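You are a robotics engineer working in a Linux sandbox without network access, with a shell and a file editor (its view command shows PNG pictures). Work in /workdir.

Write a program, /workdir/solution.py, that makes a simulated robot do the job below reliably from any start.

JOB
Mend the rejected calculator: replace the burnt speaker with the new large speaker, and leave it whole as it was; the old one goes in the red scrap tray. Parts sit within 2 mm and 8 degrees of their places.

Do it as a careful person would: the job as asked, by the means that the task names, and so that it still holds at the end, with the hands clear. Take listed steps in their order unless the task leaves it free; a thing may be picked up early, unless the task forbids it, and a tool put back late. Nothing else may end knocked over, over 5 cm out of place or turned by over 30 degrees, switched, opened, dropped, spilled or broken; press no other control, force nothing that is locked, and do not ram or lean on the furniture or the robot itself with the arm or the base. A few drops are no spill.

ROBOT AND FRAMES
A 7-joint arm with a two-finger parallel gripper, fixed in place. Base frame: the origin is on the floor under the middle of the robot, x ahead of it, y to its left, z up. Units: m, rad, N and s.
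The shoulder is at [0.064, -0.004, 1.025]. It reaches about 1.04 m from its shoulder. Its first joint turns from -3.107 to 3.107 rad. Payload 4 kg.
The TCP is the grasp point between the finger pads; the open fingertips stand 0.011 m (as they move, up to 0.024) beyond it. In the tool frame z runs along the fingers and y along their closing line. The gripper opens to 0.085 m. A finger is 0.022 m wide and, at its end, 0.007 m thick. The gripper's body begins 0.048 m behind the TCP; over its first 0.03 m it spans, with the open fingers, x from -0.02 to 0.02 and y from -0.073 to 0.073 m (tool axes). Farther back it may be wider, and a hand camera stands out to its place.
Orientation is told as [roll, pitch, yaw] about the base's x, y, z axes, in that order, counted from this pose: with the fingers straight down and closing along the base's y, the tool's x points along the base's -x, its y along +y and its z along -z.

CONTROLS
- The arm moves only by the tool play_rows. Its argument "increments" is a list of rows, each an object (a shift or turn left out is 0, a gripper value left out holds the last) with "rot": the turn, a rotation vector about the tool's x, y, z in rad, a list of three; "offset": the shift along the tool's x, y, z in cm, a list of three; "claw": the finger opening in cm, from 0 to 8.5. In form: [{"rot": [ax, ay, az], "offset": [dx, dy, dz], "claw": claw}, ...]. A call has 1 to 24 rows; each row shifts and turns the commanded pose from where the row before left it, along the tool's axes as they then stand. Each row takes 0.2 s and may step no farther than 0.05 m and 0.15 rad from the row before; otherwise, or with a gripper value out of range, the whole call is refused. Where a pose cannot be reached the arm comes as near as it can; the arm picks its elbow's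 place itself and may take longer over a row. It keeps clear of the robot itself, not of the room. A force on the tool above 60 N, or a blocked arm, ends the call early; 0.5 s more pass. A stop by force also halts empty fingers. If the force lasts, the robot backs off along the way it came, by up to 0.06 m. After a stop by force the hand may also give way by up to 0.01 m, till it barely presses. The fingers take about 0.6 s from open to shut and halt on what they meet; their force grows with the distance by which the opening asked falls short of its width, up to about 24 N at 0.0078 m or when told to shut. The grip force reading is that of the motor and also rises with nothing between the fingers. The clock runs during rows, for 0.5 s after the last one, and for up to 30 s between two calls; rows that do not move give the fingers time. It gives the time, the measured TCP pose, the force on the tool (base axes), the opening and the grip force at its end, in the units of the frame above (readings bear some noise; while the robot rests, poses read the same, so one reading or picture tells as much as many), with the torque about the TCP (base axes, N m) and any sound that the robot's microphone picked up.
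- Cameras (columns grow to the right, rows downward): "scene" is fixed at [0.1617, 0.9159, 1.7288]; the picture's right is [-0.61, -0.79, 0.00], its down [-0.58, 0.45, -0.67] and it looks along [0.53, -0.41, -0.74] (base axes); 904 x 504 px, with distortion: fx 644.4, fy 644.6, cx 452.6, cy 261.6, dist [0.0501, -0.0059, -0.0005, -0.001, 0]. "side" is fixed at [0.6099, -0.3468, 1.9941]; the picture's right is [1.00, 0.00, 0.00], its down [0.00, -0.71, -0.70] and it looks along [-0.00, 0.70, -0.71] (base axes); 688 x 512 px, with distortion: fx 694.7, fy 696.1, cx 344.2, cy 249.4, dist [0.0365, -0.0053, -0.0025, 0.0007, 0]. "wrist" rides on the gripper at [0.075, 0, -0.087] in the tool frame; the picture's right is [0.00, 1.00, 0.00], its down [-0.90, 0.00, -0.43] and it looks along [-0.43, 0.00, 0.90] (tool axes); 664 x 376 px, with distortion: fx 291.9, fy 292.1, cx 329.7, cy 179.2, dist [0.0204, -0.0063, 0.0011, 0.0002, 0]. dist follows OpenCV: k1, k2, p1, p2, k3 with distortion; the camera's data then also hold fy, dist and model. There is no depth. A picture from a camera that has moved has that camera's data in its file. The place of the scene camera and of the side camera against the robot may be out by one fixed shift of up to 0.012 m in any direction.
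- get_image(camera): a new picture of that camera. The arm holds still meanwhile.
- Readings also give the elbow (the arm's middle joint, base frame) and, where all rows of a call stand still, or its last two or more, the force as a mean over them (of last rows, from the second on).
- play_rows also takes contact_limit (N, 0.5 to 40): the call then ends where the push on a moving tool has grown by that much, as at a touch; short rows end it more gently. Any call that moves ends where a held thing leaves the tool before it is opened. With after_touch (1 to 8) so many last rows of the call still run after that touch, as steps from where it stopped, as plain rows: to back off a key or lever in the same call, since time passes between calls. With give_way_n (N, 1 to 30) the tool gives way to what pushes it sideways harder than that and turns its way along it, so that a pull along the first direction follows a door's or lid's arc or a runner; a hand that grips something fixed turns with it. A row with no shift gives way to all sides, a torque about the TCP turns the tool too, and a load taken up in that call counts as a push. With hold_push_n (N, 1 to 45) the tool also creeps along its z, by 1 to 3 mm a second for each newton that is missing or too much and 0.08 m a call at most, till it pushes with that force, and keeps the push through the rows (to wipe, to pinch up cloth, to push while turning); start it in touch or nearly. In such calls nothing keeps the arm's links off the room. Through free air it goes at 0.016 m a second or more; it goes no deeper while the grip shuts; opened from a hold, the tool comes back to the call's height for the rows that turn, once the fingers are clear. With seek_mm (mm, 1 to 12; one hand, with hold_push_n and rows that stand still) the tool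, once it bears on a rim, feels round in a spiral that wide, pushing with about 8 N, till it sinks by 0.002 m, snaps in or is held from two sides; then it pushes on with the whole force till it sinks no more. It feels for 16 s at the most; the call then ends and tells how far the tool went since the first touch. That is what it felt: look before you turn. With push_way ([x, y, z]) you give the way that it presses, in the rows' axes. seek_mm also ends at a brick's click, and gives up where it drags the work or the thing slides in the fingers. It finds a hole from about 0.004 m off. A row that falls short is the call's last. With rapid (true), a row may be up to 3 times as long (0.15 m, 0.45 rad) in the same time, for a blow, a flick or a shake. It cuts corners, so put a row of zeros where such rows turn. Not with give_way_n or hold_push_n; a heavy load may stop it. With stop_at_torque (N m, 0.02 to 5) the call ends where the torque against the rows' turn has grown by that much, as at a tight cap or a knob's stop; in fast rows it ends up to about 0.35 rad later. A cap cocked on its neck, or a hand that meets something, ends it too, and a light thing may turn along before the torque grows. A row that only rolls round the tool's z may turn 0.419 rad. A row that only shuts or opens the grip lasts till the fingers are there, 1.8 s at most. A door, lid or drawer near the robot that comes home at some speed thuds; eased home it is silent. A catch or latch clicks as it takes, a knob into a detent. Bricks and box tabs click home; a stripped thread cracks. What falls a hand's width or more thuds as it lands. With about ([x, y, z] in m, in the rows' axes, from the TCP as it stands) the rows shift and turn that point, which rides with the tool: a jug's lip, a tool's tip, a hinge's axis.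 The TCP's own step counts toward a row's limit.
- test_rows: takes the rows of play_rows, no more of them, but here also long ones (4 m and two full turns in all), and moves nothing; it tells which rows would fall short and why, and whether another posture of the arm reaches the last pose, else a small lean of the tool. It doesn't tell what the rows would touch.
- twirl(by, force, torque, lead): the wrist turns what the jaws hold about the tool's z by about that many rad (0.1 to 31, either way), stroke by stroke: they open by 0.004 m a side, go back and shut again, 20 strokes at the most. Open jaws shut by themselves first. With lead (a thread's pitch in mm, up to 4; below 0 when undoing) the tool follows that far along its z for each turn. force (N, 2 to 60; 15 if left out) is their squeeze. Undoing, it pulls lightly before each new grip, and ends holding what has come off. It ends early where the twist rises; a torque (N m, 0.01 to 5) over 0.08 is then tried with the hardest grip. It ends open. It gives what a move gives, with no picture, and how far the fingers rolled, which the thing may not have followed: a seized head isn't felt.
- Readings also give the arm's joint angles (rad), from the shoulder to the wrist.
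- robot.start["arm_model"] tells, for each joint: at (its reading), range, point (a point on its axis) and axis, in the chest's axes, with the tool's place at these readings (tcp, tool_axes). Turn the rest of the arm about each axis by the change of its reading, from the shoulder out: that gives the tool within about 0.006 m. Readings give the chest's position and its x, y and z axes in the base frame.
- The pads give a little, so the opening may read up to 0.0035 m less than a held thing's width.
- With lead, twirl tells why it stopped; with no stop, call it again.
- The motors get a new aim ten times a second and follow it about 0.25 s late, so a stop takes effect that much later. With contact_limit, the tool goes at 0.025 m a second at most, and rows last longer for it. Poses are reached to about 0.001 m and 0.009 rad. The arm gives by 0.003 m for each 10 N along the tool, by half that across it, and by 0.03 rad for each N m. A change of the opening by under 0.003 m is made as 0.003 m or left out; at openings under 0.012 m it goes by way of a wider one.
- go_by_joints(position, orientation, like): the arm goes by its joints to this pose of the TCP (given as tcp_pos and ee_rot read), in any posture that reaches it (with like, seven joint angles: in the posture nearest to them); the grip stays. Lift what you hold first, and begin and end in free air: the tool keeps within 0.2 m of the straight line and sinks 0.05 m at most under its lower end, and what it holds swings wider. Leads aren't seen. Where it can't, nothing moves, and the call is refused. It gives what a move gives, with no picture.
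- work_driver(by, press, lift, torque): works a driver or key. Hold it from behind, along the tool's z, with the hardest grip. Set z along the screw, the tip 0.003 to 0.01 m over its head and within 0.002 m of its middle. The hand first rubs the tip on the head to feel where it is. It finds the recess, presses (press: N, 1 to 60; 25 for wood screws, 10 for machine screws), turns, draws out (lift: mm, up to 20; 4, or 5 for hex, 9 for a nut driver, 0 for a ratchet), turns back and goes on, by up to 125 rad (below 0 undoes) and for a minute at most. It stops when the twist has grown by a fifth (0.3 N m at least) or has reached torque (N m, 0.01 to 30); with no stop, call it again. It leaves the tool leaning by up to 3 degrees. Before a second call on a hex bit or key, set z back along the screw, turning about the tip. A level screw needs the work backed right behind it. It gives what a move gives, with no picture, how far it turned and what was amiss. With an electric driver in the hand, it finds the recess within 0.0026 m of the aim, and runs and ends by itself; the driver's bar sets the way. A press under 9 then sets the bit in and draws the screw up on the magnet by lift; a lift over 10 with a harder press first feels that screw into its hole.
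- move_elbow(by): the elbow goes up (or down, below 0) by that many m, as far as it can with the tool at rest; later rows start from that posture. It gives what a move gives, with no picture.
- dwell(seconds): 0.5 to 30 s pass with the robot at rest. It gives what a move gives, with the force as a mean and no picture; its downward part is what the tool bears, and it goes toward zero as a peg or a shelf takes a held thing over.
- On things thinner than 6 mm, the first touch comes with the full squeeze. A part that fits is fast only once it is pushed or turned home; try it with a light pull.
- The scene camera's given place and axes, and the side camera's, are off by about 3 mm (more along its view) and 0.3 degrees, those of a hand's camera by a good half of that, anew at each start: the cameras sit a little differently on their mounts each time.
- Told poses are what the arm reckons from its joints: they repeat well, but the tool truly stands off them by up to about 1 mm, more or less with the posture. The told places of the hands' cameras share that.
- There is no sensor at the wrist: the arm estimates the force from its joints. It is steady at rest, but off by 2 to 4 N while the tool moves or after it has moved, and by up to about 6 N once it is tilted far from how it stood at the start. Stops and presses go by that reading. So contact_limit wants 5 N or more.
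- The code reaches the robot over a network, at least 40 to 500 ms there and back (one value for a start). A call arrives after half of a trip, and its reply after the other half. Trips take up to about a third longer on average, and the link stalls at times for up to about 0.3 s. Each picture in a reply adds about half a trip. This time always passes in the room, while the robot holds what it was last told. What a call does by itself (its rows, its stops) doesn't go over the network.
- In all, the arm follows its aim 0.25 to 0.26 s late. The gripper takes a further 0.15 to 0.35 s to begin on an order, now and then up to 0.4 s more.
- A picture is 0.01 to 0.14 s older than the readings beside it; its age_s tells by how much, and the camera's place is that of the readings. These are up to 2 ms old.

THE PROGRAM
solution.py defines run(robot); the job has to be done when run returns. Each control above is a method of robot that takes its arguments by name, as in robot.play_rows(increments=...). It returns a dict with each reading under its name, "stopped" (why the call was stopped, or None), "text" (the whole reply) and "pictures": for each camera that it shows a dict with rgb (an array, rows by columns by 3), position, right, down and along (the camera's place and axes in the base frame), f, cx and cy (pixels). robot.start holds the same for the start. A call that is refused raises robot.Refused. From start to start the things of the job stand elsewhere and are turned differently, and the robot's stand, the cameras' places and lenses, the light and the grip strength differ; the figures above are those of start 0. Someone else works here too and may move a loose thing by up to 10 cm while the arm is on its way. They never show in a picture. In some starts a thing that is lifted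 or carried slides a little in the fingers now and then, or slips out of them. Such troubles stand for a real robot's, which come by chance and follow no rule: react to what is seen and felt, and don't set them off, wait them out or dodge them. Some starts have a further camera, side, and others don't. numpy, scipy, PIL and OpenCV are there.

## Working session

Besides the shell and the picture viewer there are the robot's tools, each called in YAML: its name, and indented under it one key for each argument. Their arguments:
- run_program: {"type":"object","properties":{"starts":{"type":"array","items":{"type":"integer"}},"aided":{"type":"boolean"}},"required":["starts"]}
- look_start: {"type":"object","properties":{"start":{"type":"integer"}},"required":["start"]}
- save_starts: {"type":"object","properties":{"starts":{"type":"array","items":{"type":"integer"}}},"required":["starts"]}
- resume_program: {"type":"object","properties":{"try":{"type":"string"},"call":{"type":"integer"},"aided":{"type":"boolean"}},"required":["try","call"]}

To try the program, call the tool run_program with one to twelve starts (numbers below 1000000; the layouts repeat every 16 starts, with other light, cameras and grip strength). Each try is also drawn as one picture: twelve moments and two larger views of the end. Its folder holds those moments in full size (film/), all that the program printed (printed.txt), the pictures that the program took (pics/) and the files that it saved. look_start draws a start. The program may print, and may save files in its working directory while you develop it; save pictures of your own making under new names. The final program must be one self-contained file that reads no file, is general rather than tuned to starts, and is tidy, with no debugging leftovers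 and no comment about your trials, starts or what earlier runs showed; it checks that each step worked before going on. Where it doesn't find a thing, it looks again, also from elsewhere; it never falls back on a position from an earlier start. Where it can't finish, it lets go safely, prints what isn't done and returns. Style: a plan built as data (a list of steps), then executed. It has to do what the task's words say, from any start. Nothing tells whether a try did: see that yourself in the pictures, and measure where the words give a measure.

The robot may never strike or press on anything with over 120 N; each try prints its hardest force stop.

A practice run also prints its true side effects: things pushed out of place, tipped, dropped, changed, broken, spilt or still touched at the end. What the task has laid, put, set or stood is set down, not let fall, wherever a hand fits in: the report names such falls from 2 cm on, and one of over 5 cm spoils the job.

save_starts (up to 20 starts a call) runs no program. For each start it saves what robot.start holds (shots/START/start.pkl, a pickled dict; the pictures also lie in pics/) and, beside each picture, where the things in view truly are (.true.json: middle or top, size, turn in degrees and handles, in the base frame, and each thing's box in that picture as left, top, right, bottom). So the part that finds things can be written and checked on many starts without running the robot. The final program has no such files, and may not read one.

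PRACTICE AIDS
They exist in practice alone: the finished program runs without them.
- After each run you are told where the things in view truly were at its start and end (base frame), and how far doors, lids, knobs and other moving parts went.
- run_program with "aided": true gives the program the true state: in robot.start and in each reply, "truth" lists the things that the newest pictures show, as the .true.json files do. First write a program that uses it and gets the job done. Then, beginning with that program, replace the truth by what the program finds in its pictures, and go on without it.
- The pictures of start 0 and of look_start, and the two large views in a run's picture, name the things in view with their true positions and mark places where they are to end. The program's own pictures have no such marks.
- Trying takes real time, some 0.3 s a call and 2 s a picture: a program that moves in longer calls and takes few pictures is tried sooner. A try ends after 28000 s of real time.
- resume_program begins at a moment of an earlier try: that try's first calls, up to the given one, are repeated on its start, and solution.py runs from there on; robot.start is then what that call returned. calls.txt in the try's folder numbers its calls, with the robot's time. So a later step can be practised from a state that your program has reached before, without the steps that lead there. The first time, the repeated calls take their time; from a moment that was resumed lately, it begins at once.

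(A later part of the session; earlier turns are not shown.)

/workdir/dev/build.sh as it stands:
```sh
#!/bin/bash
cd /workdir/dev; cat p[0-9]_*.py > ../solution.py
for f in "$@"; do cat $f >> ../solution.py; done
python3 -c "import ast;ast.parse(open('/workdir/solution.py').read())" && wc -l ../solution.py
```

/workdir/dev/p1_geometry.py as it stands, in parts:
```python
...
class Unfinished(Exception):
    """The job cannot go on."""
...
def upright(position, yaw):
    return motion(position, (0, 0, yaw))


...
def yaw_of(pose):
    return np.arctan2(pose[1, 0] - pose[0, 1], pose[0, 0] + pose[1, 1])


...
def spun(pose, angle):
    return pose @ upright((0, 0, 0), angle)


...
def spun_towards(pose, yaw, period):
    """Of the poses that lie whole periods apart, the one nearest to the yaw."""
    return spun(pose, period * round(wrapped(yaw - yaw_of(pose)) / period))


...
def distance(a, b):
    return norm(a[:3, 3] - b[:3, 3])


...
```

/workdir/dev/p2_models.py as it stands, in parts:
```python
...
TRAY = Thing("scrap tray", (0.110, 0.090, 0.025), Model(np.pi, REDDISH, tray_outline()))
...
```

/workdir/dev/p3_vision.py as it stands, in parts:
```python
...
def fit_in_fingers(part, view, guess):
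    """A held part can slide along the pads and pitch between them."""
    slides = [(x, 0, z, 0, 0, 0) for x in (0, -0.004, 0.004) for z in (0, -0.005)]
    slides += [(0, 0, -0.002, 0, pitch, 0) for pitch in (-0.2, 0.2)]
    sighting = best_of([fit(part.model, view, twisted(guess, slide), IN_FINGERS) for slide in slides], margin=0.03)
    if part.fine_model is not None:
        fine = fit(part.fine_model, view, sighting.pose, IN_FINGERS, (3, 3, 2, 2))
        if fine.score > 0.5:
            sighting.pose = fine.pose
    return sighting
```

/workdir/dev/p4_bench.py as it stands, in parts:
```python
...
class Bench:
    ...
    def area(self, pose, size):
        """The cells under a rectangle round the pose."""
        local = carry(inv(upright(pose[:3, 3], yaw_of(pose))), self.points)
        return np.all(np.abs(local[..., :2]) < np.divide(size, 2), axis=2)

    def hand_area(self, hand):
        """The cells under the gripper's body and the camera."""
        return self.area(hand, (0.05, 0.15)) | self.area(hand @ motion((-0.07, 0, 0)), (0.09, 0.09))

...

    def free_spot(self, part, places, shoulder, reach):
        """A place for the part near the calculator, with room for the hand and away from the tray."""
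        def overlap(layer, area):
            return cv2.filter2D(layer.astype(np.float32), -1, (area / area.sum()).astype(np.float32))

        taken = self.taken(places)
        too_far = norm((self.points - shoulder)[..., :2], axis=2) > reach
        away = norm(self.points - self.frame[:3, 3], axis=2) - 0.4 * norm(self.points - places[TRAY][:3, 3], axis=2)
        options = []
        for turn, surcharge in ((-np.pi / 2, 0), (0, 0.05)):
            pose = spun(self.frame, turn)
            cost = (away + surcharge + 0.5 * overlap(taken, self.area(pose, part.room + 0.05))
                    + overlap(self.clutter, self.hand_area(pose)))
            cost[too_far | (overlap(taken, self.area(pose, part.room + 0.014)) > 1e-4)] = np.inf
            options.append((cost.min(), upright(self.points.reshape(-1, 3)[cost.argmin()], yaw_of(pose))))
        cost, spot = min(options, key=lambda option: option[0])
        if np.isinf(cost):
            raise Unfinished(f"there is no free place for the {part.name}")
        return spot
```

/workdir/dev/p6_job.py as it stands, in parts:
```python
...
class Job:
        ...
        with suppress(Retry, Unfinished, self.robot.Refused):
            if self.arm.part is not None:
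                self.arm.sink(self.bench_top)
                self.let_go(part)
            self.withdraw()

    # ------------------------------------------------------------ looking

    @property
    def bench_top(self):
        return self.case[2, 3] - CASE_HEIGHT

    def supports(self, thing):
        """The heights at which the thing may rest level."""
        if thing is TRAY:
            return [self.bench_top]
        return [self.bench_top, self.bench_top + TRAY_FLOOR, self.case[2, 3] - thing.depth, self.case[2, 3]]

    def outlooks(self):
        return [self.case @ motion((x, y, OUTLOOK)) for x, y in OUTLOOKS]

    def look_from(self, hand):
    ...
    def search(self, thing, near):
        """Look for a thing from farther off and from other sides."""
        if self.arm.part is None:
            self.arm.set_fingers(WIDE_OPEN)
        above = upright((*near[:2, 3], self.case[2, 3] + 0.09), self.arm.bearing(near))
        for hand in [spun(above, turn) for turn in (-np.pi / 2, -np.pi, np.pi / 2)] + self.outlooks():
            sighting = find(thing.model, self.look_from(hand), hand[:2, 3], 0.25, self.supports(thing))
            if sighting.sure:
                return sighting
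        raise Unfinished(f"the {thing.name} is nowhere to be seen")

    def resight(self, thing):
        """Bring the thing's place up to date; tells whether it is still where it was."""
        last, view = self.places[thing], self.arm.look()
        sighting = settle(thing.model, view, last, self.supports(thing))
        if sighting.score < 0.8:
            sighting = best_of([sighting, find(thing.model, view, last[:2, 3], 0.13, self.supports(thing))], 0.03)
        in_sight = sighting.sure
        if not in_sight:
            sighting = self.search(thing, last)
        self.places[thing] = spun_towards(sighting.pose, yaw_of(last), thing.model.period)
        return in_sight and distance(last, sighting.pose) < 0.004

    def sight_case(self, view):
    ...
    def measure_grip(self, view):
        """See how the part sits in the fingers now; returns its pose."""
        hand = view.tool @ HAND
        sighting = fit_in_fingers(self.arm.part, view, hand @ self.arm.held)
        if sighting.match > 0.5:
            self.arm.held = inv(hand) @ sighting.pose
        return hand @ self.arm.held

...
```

```bash
cd /workdir && grep -v "   arm\|   look" runs/016_start1/log.txt | cut -c1-190
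```

```text
  0    0.0 STEP find the calculator
  0    0.0  case? (530.6,375.6,797.5 y-45.0 l-0.0,-0.0) m 0.86 s 0.84
  2    3.6  case? (536.1,375.2,796.3 y-44.8 l-0.0,0.0) m 1.00 s 0.92
  2    3.6 STEP calibrate the hand camera
  9   17.9 STEP feel the height of the case
 14   24.7  sink 2.6
 15   25.7 STEP find the tray, the new speaker and free places
 23   35.9  find (-71.9,-25.5,-40.0 y90.1 l0.0,0.0) m 0.00 s 1.00
 23   35.9  find (296.7,-36.8,-40.0 y152.7 l-0.0,-0.0) m 0.99 s 1.00
 23   35.9  find (295.8,-37.4,-40.0 y152.7 l0.0,0.0) m 1.00 s 1.00
 23   35.9  find (-69.9,36.8,-40.0 y56.3 l0.0,0.0) m 0.00 s 0.90
 23   35.9  find (181.4,-56.1,-40.0 y62.4 l0.0,-0.0) m 0.94 s 0.93
 23   35.9  find (180.4,-56.6,-40.0 y62.1 l0.0,0.0) m 0.96 s 1.00
 23   35.9 STEP take the hatch off
 26   42.6  settle (-0.0,-0.3,-4.0 y-0.1 l0.0,-0.0) m 0.93 s 0.74
 26   42.6  resight hatch True (-0.0,-0.3,-4.0 y-0.1 l0.0,-0.0)  TRUE(-0.4,-0.2,-3.2 y-0.1 t0)
 28   43.9  settle (-0.0,-0.2,-4.0 y-0.0 l0.0,-0.0) m 0.94 s 0.73
 28   43.9  resight hatch True (-0.0,-0.2,-4.0 y-0.0 l0.0,-0.0)  TRUE(-0.4,-0.2,-3.2 y-0.1 t0)
 42   59.4  infingers hatch (-169.0,-48.4,12.0 y-89.8 l-0.1,-0.0) m 0.92 held [ 0.4 -0.3 -4.7] [-0.  -0.1  0.1]  TRUE(-169.5,-48.5,12.8 y-90.1 t1)
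 45   63.1  sink -0.2
 49   67.0  settle (-168.2,-47.4,-40.0 y-89.8 l0.0,-0.0) m 0.98 s 0.82
 49   67.0  resight hatch True (-168.2,-47.4,-40.0 y-89.8 l0.0,-0.0)  TRUE(-168.8,-47.8,-39.2 y-90.1 t0)
 49   67.0 STEP take the voice board out
 52   71.6  settle (0.5,-0.2,-14.0 y0.0 l0.0,-0.0) m 0.93 s 0.92
 52   71.6  resight voice board True (0.5,-0.2,-14.0 y0.0 l0.0,-0.0)  TRUE(-0.4,-0.2,-13.2 y-0.1 t0)
 54   73.0  settle (0.4,-0.2,-14.0 y-0.0 l0.0,-0.0) m 0.94 s 0.79
 54   73.0  resight voice board True (0.4,-0.2,-14.0 y-0.0 l0.0,-0.0)  TRUE(-0.4,-0.2,-13.2 y-0.1 t0)
 65   86.0  infingers voice board (-212.6,79.1,13.5 y-89.7 l-0.1,-0.0) m 0.92 held [ 0.1 -0.1 -3.3] [0.  0.2 0. ]  TRUE(-213.1,78.9,12.8 y-90.1 t1)
 68   89.8  sink 0.6
 72   93.6  settle (-212.4,79.9,-40.0 y-90.1 l-0.0,-0.0) m 0.93 s 1.00
 72   93.6  resight voice board True (-212.4,79.9,-40.0 y-90.1 l-0.0,-0.0)  TRUE(-213.0,80.3,-39.2 y-90.1 t0)
 72   93.6 STEP take the retainer out
 75   98.4  settle (0.5,-0.1,-26.0 y0.2 l0.0,0.0) m 0.93 s 1.00
 75   98.4  resight retainer True (0.5,-0.1,-26.0 y0.2 l0.0,0.0)  TRUE(-0.4,-0.2,-25.2 y-0.1 t0)
 77  100.0  settle (0.8,0.1,-26.0 y0.2 l0.0,-0.0) m 0.89 s 1.00
 77  100.0  resight retainer True (0.8,0.1,-26.0 y0.2 l0.0,-0.0)  TRUE(-0.4,-0.2,-25.2 y-0.1 t0)
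 88  113.0  infingers retainer (-257.1,-27.7,14.2 y-90.2 l0.8,-0.0) m 0.84 held [-0.3 -0.2 -0.9] [ 0.   0.9 -0.4]  TRUE(-257.2,-28.5,13.8 y-90.1 t1)
 91  116.8  sink 1.2
 95  120.7  settle (-256.7,-29.1,-40.0 y-90.1 l0.0,0.0) m 1.00 s 1.00
 95  120.7  resight retainer True (-256.7,-29.1,-40.0 y-90.1 l0.0,0.0)  TRUE(-257.2,-29.9,-39.2 y-90.1 t0)
 95  120.7 STEP lay the burnt speaker in the scrap tray
 98  125.7  settle (0.9,0.2,-30.0 y-0.2 l0.0,0.0) m 0.90 s 0.96
 98  125.7  resight burnt speaker True (0.9,0.2,-30.0 y-0.2 l0.0,0.0)  TRUE(-0.4,-0.2,-29.2 y-0.1 t0)
100  127.3  settle (1.1,0.6,-30.0 y0.2 l0.0,-0.0) m 0.70 s 0.88
100  127.3  find (1.1,0.6,-30.0 y90.2 l0.0,-0.0) m 0.68 s 0.88
100  127.3  resight burnt speaker True (1.1,0.6,-30.0 y0.2 l0.0,-0.0)  TRUE(-0.4,-0.2,-29.2 y-0.1 t0)
105  135.9  settle (296.2,-36.6,-41.0 y152.6 l-1.0,-1.2) m 0.97 s 0.79
105  135.9  resight scrap tray True (296.2,-36.6,-41.0 y152.6 l-1.0,-1.2)  TRUE(295.8,-37.0,-39.7 y-27.1 t0)
107  137.4  settle (296.0,-36.4,-40.5 y152.6 l-0.8,-1.3) m 0.97 s 0.76
107  137.4  resight scrap tray True (296.0,-36.4,-40.5 y152.6 l-0.8,-1.3)  TRUE(295.8,-37.0,-39.7 y-27.1 t0)
108  137.4  infingers burnt speaker (296.5,-36.9,-5.9 y-0.1 l-0.0,1.3) m 0.40 held [ 1.3 -0.1 -5.7] [ 0.   1.3 -0. ]  TRUE(295.8,-37.0,-5.2 y-0.1 t0)
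111  141.3  sink 0.9
115  144.9  settle (296.6,-36.7,-36.0 y-0.1 l0.0,0.0) m 0.92 s 0.96
115  144.9  resight burnt speaker True (296.6,-36.7,-36.0 y-0.1 l0.0,0.0)  TRUE(295.1,-36.3,-35.2 y-0.1 t0)
116  144.9  settle (296.3,-36.6,-41.1 y152.5 l-1.0,-1.1) m 0.95 s 0.80
116  144.9  resight scrap tray True (296.3,-36.6,-41.1 y152.5 l-1.0,-1.1)  TRUE(295.8,-37.0,-39.7 y-27.1 t0)
116  144.9 STEP put the new speaker in
118  147.0  settle (180.7,-55.5,-40.0 y62.3 l0.0,0.0) m 0.96 s 0.97
118  147.0  resight new speaker True (180.7,-55.5,-40.0 y62.3 l0.0,0.0)  TRUE(179.8,-55.1,-39.2 y16.9 t0)
120  148.9  settle (180.9,-55.4,-40.0 y62.3 l0.0,-0.0) m 0.95 s 0.84
120  148.9  resight new speaker True (180.9,-55.4,-40.0 y62.3 l0.0,-0.0)  TRUE(179.8,-55.1,-39.2 y16.9 t0)
125  155.8  infingers new speaker (-2.2,-0.6,13.4 y0.2 l0.0,1.1) m 0.71 held [-1.3 -0.1 -3.4] [0.  0.9 0. ]  TRUE(-1.1,-0.9,11.8 y-0.1 t0)
125  155.8  case (0.1,-0.2,0.4 y-0.0 l-0.0,0.0)  TRUE(-0.4,-0.2,0.8 y-0.1 t0)
128  158.7  infingers new speaker (0.8,0.2,-22.0 y-0.5 l-0.1,-0.4) m 0.77 held [-0.6 -0.2 -4.3] [ 0.   0.6 -0.2]  TRUE(1.0,-0.2,-23.2 y-0.1 t1)
128  158.7  case (0.1,-0.0,0.2 y-0.1 l0.0,-0.0)  TRUE(-0.4,-0.2,0.8 y-0.1 t0)
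130  160.1  infingers new speaker (0.7,-0.3,-22.1 y-0.1 l-0.0,-0.6) m 0.77 held [-0.4 -0.2 -4.5] [ 0.   0.4 -0.3]  TRUE(0.3,-0.9,-23.2 y-0.1 t1)
130  160.1  case (0.3,0.1,-0.0 y-0.1 l0.0,-0.0)  TRUE(-0.4,-0.2,0.8 y-0.1 t0)
133  163.7  sink 1.2
137  167.3  case (0.0,-0.0,0.2 y-0.0 l-0.0,0.0)  TRUE(-0.4,-0.2,0.8 y-0.1 t0)
137  167.3  settle (0.7,0.9,-29.8 y0.2 l0.0,0.0) m 0.93 s 0.97
137  167.3 STEP put the retainer back
140  172.2  settle (-256.6,-29.4,-40.0 y-89.8 l0.0,0.0) m 0.99 s 1.00
140  172.2  resight retainer True (-256.6,-29.4,-40.0 y-89.8 l0.0,0.0)  TRUE(-257.2,-29.9,-39.2 y-90.1 t0)
142  173.9  settle (-256.4,-29.5,-40.0 y-90.4 l0.0,0.0) m 0.98 s 1.00
142  173.9  resight retainer True (-256.4,-29.5,-40.0 y-90.4 l0.0,0.0)  TRUE(-257.2,-29.9,-39.2 y-90.1 t0)
147  181.7  infingers retainer (-1.2,-0.5,11.3 y0.2 l-0.0,0.6) m 0.91 held [-0.2 -0.  -2.9] [0.  0.6 0.4]  TRUE(-1.8,-0.1,12.8 y-0.1 t0)
147  181.7  case (-0.2,-0.1,-0.0 y-0.0 l-0.0,0.0)  TRUE(-0.4,-0.2,0.8 y-0.1 t0)
149  183.5  infingers retainer (-0.5,-0.1,-12.9 y0.1 l0.2,-0.2) m 0.92 held [-0.1  0.1 -3.1] [0.  0.5 0.3]  TRUE(-1.8,-0.1,-11.2 y-0.1 t1)
149  183.5  case (0.1,0.1,0.1 y-0.1 l0.0,-0.0)  TRUE(-0.4,-0.2,0.8 y-0.1 t0)
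153  188.2  sink 0.9
159  193.8  case (0.2,-0.2,0.1 y-0.0 l-0.0,0.0)  TRUE(-0.4,-0.2,0.8 y-0.1 t0)
159  193.8  settle (0.8,-0.0,-25.9 y0.2 l0.0,0.0) m 0.95 s 1.00
159  193.8 STEP put the voice board back
162  198.6  settle (-212.4,79.9,-40.0 y-90.0 l-0.0,-0.0) m 0.94 s 1.00
162  198.6  resight voice board True (-212.4,79.9,-40.0 y-90.0 l-0.0,-0.0)  TRUE(-213.0,80.3,-39.2 y-90.1 t0)
164  200.3  settle (-212.3,79.9,-40.0 y-90.1 l-0.0,0.0) m 0.94 s 0.80
164  200.3  resight voice board True (-212.3,79.9,-40.0 y-90.1 l-0.0,0.0)  TRUE(-213.0,80.3,-39.2 y-90.1 t0)
169  208.1  infingers voice board (-2.0,0.2,12.9 y-0.1 l0.1,-0.2) m 0.95 held [-0.8 -0.1 -3.4] [-0.  -0.1  0. ]  TRUE(-2.5,0.6,12.8 y-0.1 t1)
169  208.1  case (-0.2,-0.2,0.1 y-0.0 l-0.0,-0.0)  TRUE(-0.4,-0.2,0.8 y-0.1 t0)
171  209.8  infingers voice board (0.5,-1.0,-2.9 y-0.0 l0.1,-0.2) m 0.94 held [-0.8 -0.1 -3.5] [-0.  -0.2  0. ]  TRUE(0.3,-0.9,-3.2 y-0.1 t1)
171  209.8  case (0.1,-0.1,0.0 y-0.0 l0.0,-0.0)  TRUE(-0.4,-0.2,0.8 y-0.1 t0)
173  211.2  infingers voice board (-0.2,0.1,-3.5 y0.4 l-0.3,-0.0) m 0.94 held [-0.8 -0.1 -3.5] [-0.  -0.2  0. ]  TRUE(-0.4,-0.2,-4.2 y-0.1 t1)
173  211.2  case (0.1,-0.0,0.3 y-0.0 l-0.0,-0.0)  TRUE(-0.4,-0.2,0.8 y-0.1 t0)
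177  215.8  sink 1.3
182  220.1  case (-0.1,-0.6,0.2 y-0.0 l0.0,-0.0)  TRUE(-0.4,-0.2,0.8 y-0.1 t0)
182  220.1  settle (0.4,-0.5,-13.8 y-0.0 l0.0,-0.0) m 0.94 s 0.91
182  220.1 STEP put the hatch back
185  225.1  settle (-168.7,-47.3,-40.0 y-89.8 l0.0,-0.0) m 0.99 s 0.83
185  225.1  resight hatch True (-168.7,-47.3,-40.0 y-89.8 l0.0,-0.0)  TRUE(-168.8,-47.8,-39.2 y-90.1 t0)
187  226.6  settle (-168.2,-47.7,-40.0 y-89.8 l-0.0,-0.0) m 0.93 s 0.74
187  226.6  resight hatch True (-168.2,-47.7,-40.0 y-89.8 l-0.0,-0.0)  TRUE(-168.8,-47.8,-39.2 y-90.1 t0)
192  234.4  infingers hatch (-1.6,-0.4,11.5 y-0.2 l0.1,-0.4) m 0.92 held [-0.8 -0.1 -5.9] [ 0.  -0.3 -0. ]  TRUE(-1.8,-0.1,11.8 y-0.1 t0)
192  234.4  case (-0.2,-0.3,-0.0 y-0.0 l0.0,0.0)  TRUE(-0.4,-0.2,0.8 y-0.1 t0)
194  235.8  infingers hatch (-0.3,-0.4,3.4 y0.3 l-0.2,-0.0) m 0.94 held [-0.6 -0.1 -5.9] [ 0.  -0.2  0. ]  TRUE(-0.4,-0.2,3.8 y-0.1 t0)
194  235.8  case (-0.5,-0.5,0.3 y0.0 l0.0,0.0)  TRUE(-0.4,-0.2,0.8 y-0.1 t0)
197  239.4  sink 1.0
204  245.6  case (-0.4,-0.5,-0.0 y-0.0 l-0.0,-0.0)  TRUE(-0.4,-0.2,0.8 y-0.1 t0)
204  245.6  settle (-0.2,-0.5,-4.0 y-0.1 l0.0,-0.0) m 0.93 s 0.76
204  245.6 STEP take the hand away
```

View /workdir/runs/016_start1/film.png

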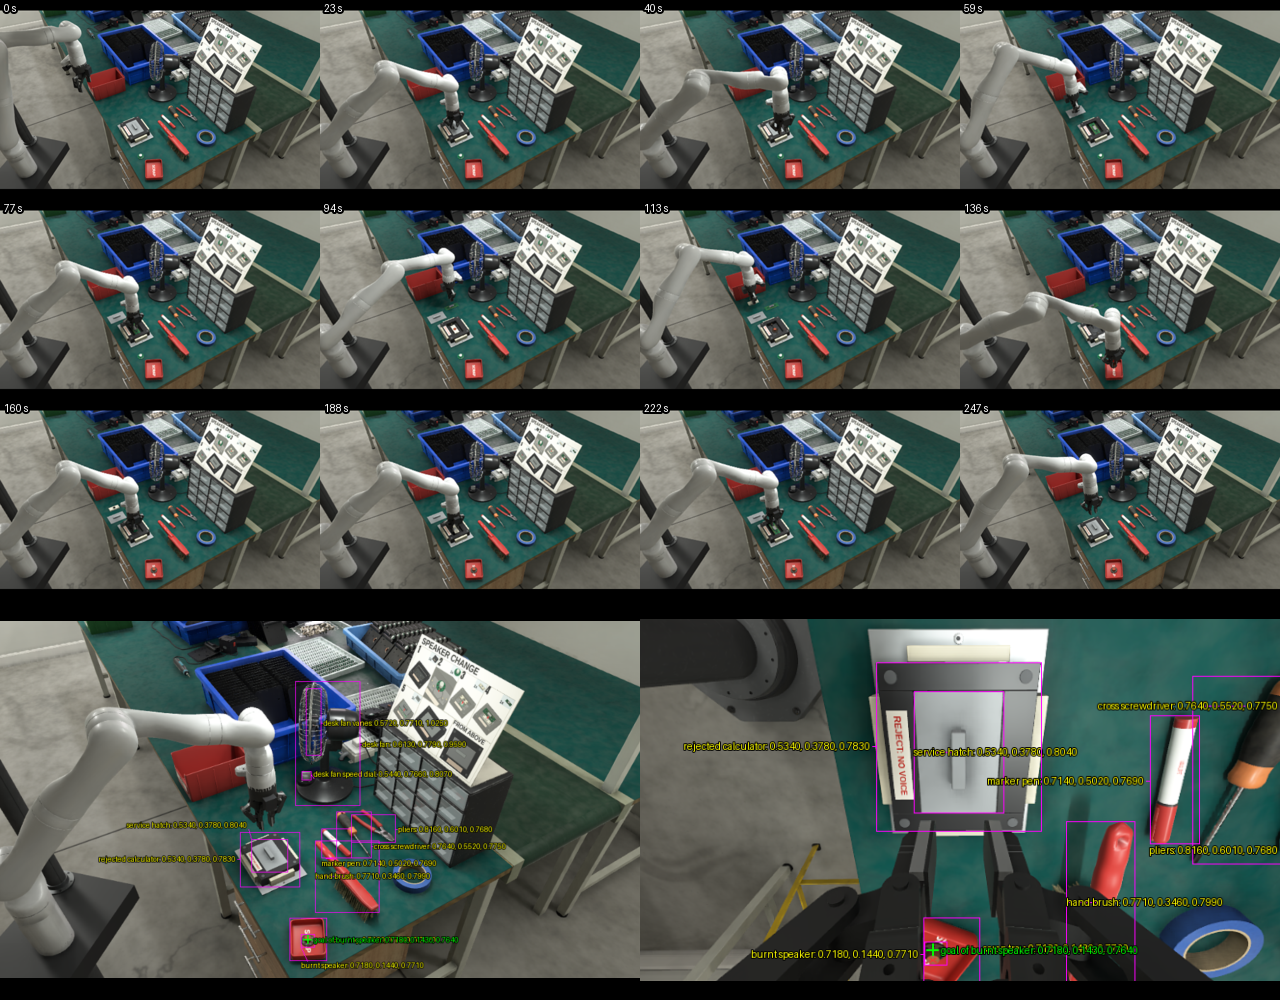

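```bash
cd /workdir/dev && python3 - <<'E'
s=open('p6_job.py').read()
s=s.replace('''        in_sight = sighting.sure
        if not in_sight:
            sighting = self.search(thing, last)
        self.places[thing] = spun_towards(sighting.pose, yaw_of(last), thing.model.period)
        return in_sight and distance(last, sighting.pose) < 0.004
''','''        unmoved = sighting.plausible and distance(last, sighting.pose) < 0.004
        if not (unmoved or sighting.sure):
            sighting = self.search(thing, last)
        self.places[thing] = spun_towards(sighting.pose, yaw_of(last), thing.model.period)
        return unmoved
''')
s=s.replace("for turn in (-np.pi / 2, -np.pi, np.pi / 2)]","for turn in (-np.pi / 2, np.pi / 2)]")
s=s.replace("if sighting.match > 0.5:","if sighting.plausible:")
open('p6_job.py','w').write(s)
s=open('p3_vision.py').read()
s=s.replace('''    @property
    def sure(self):''','''    @property
    def plausible(self):
        return self.score > 0.5

    @property
    def sure(self):''').replace("if fine.score > 0.5:","if fine.plausible:")
open('p3_vision.py','w').write(s)
s=open('p4_bench.py').read()
i=s.index('    def free_spot')
s=s[:i]+'''    def free_spot(self, part, places, shoulder, reach):
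        """A place for the part: near the calculator and the robot, away from the tray, with room for the hand."""
        def overlap(layer, area):
            return cv2.filter2D(layer.astype(np.float32), -1, (area / area.sum()).astype(np.float32))

        def away_from(point):
            return norm((self.points - point)[..., :2], axis=2)

        taken = self.taken(places)
        remoteness = away_from(self.frame[:3, 3]) + away_from(shoulder) - 0.6 * away_from(places[TRAY][:3, 3])
        options = []
        for turn, surcharge in ((-np.pi / 2, 0), (0, 0.05)):
            pose = spun(self.frame, turn)
            cost = (remoteness + surcharge + 0.7 * overlap(taken, self.area(pose, part.room + 0.05))
                    + overlap(self.clutter, self.hand_area(pose)))
            cost[(away_from(shoulder) > reach) | (overlap(taken, self.area(pose, part.room + 0.014)) > 1e-4)] = np.inf
            options.append((cost.min(), upright(self.points.reshape(-1, 3)[cost.argmin()], yaw_of(pose))))
        cost, spot = min(options, key=lambda option: option[0])
        if np.isinf(cost):
            raise Unfinished(f"there is no free place for the {part.name}")
        return spot


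'''
open('p4_bench.py','w').write(s)
E
python3 t16.py >/dev/null; ./build.sh harness.py
```

```text
1184 ../solution.py
```

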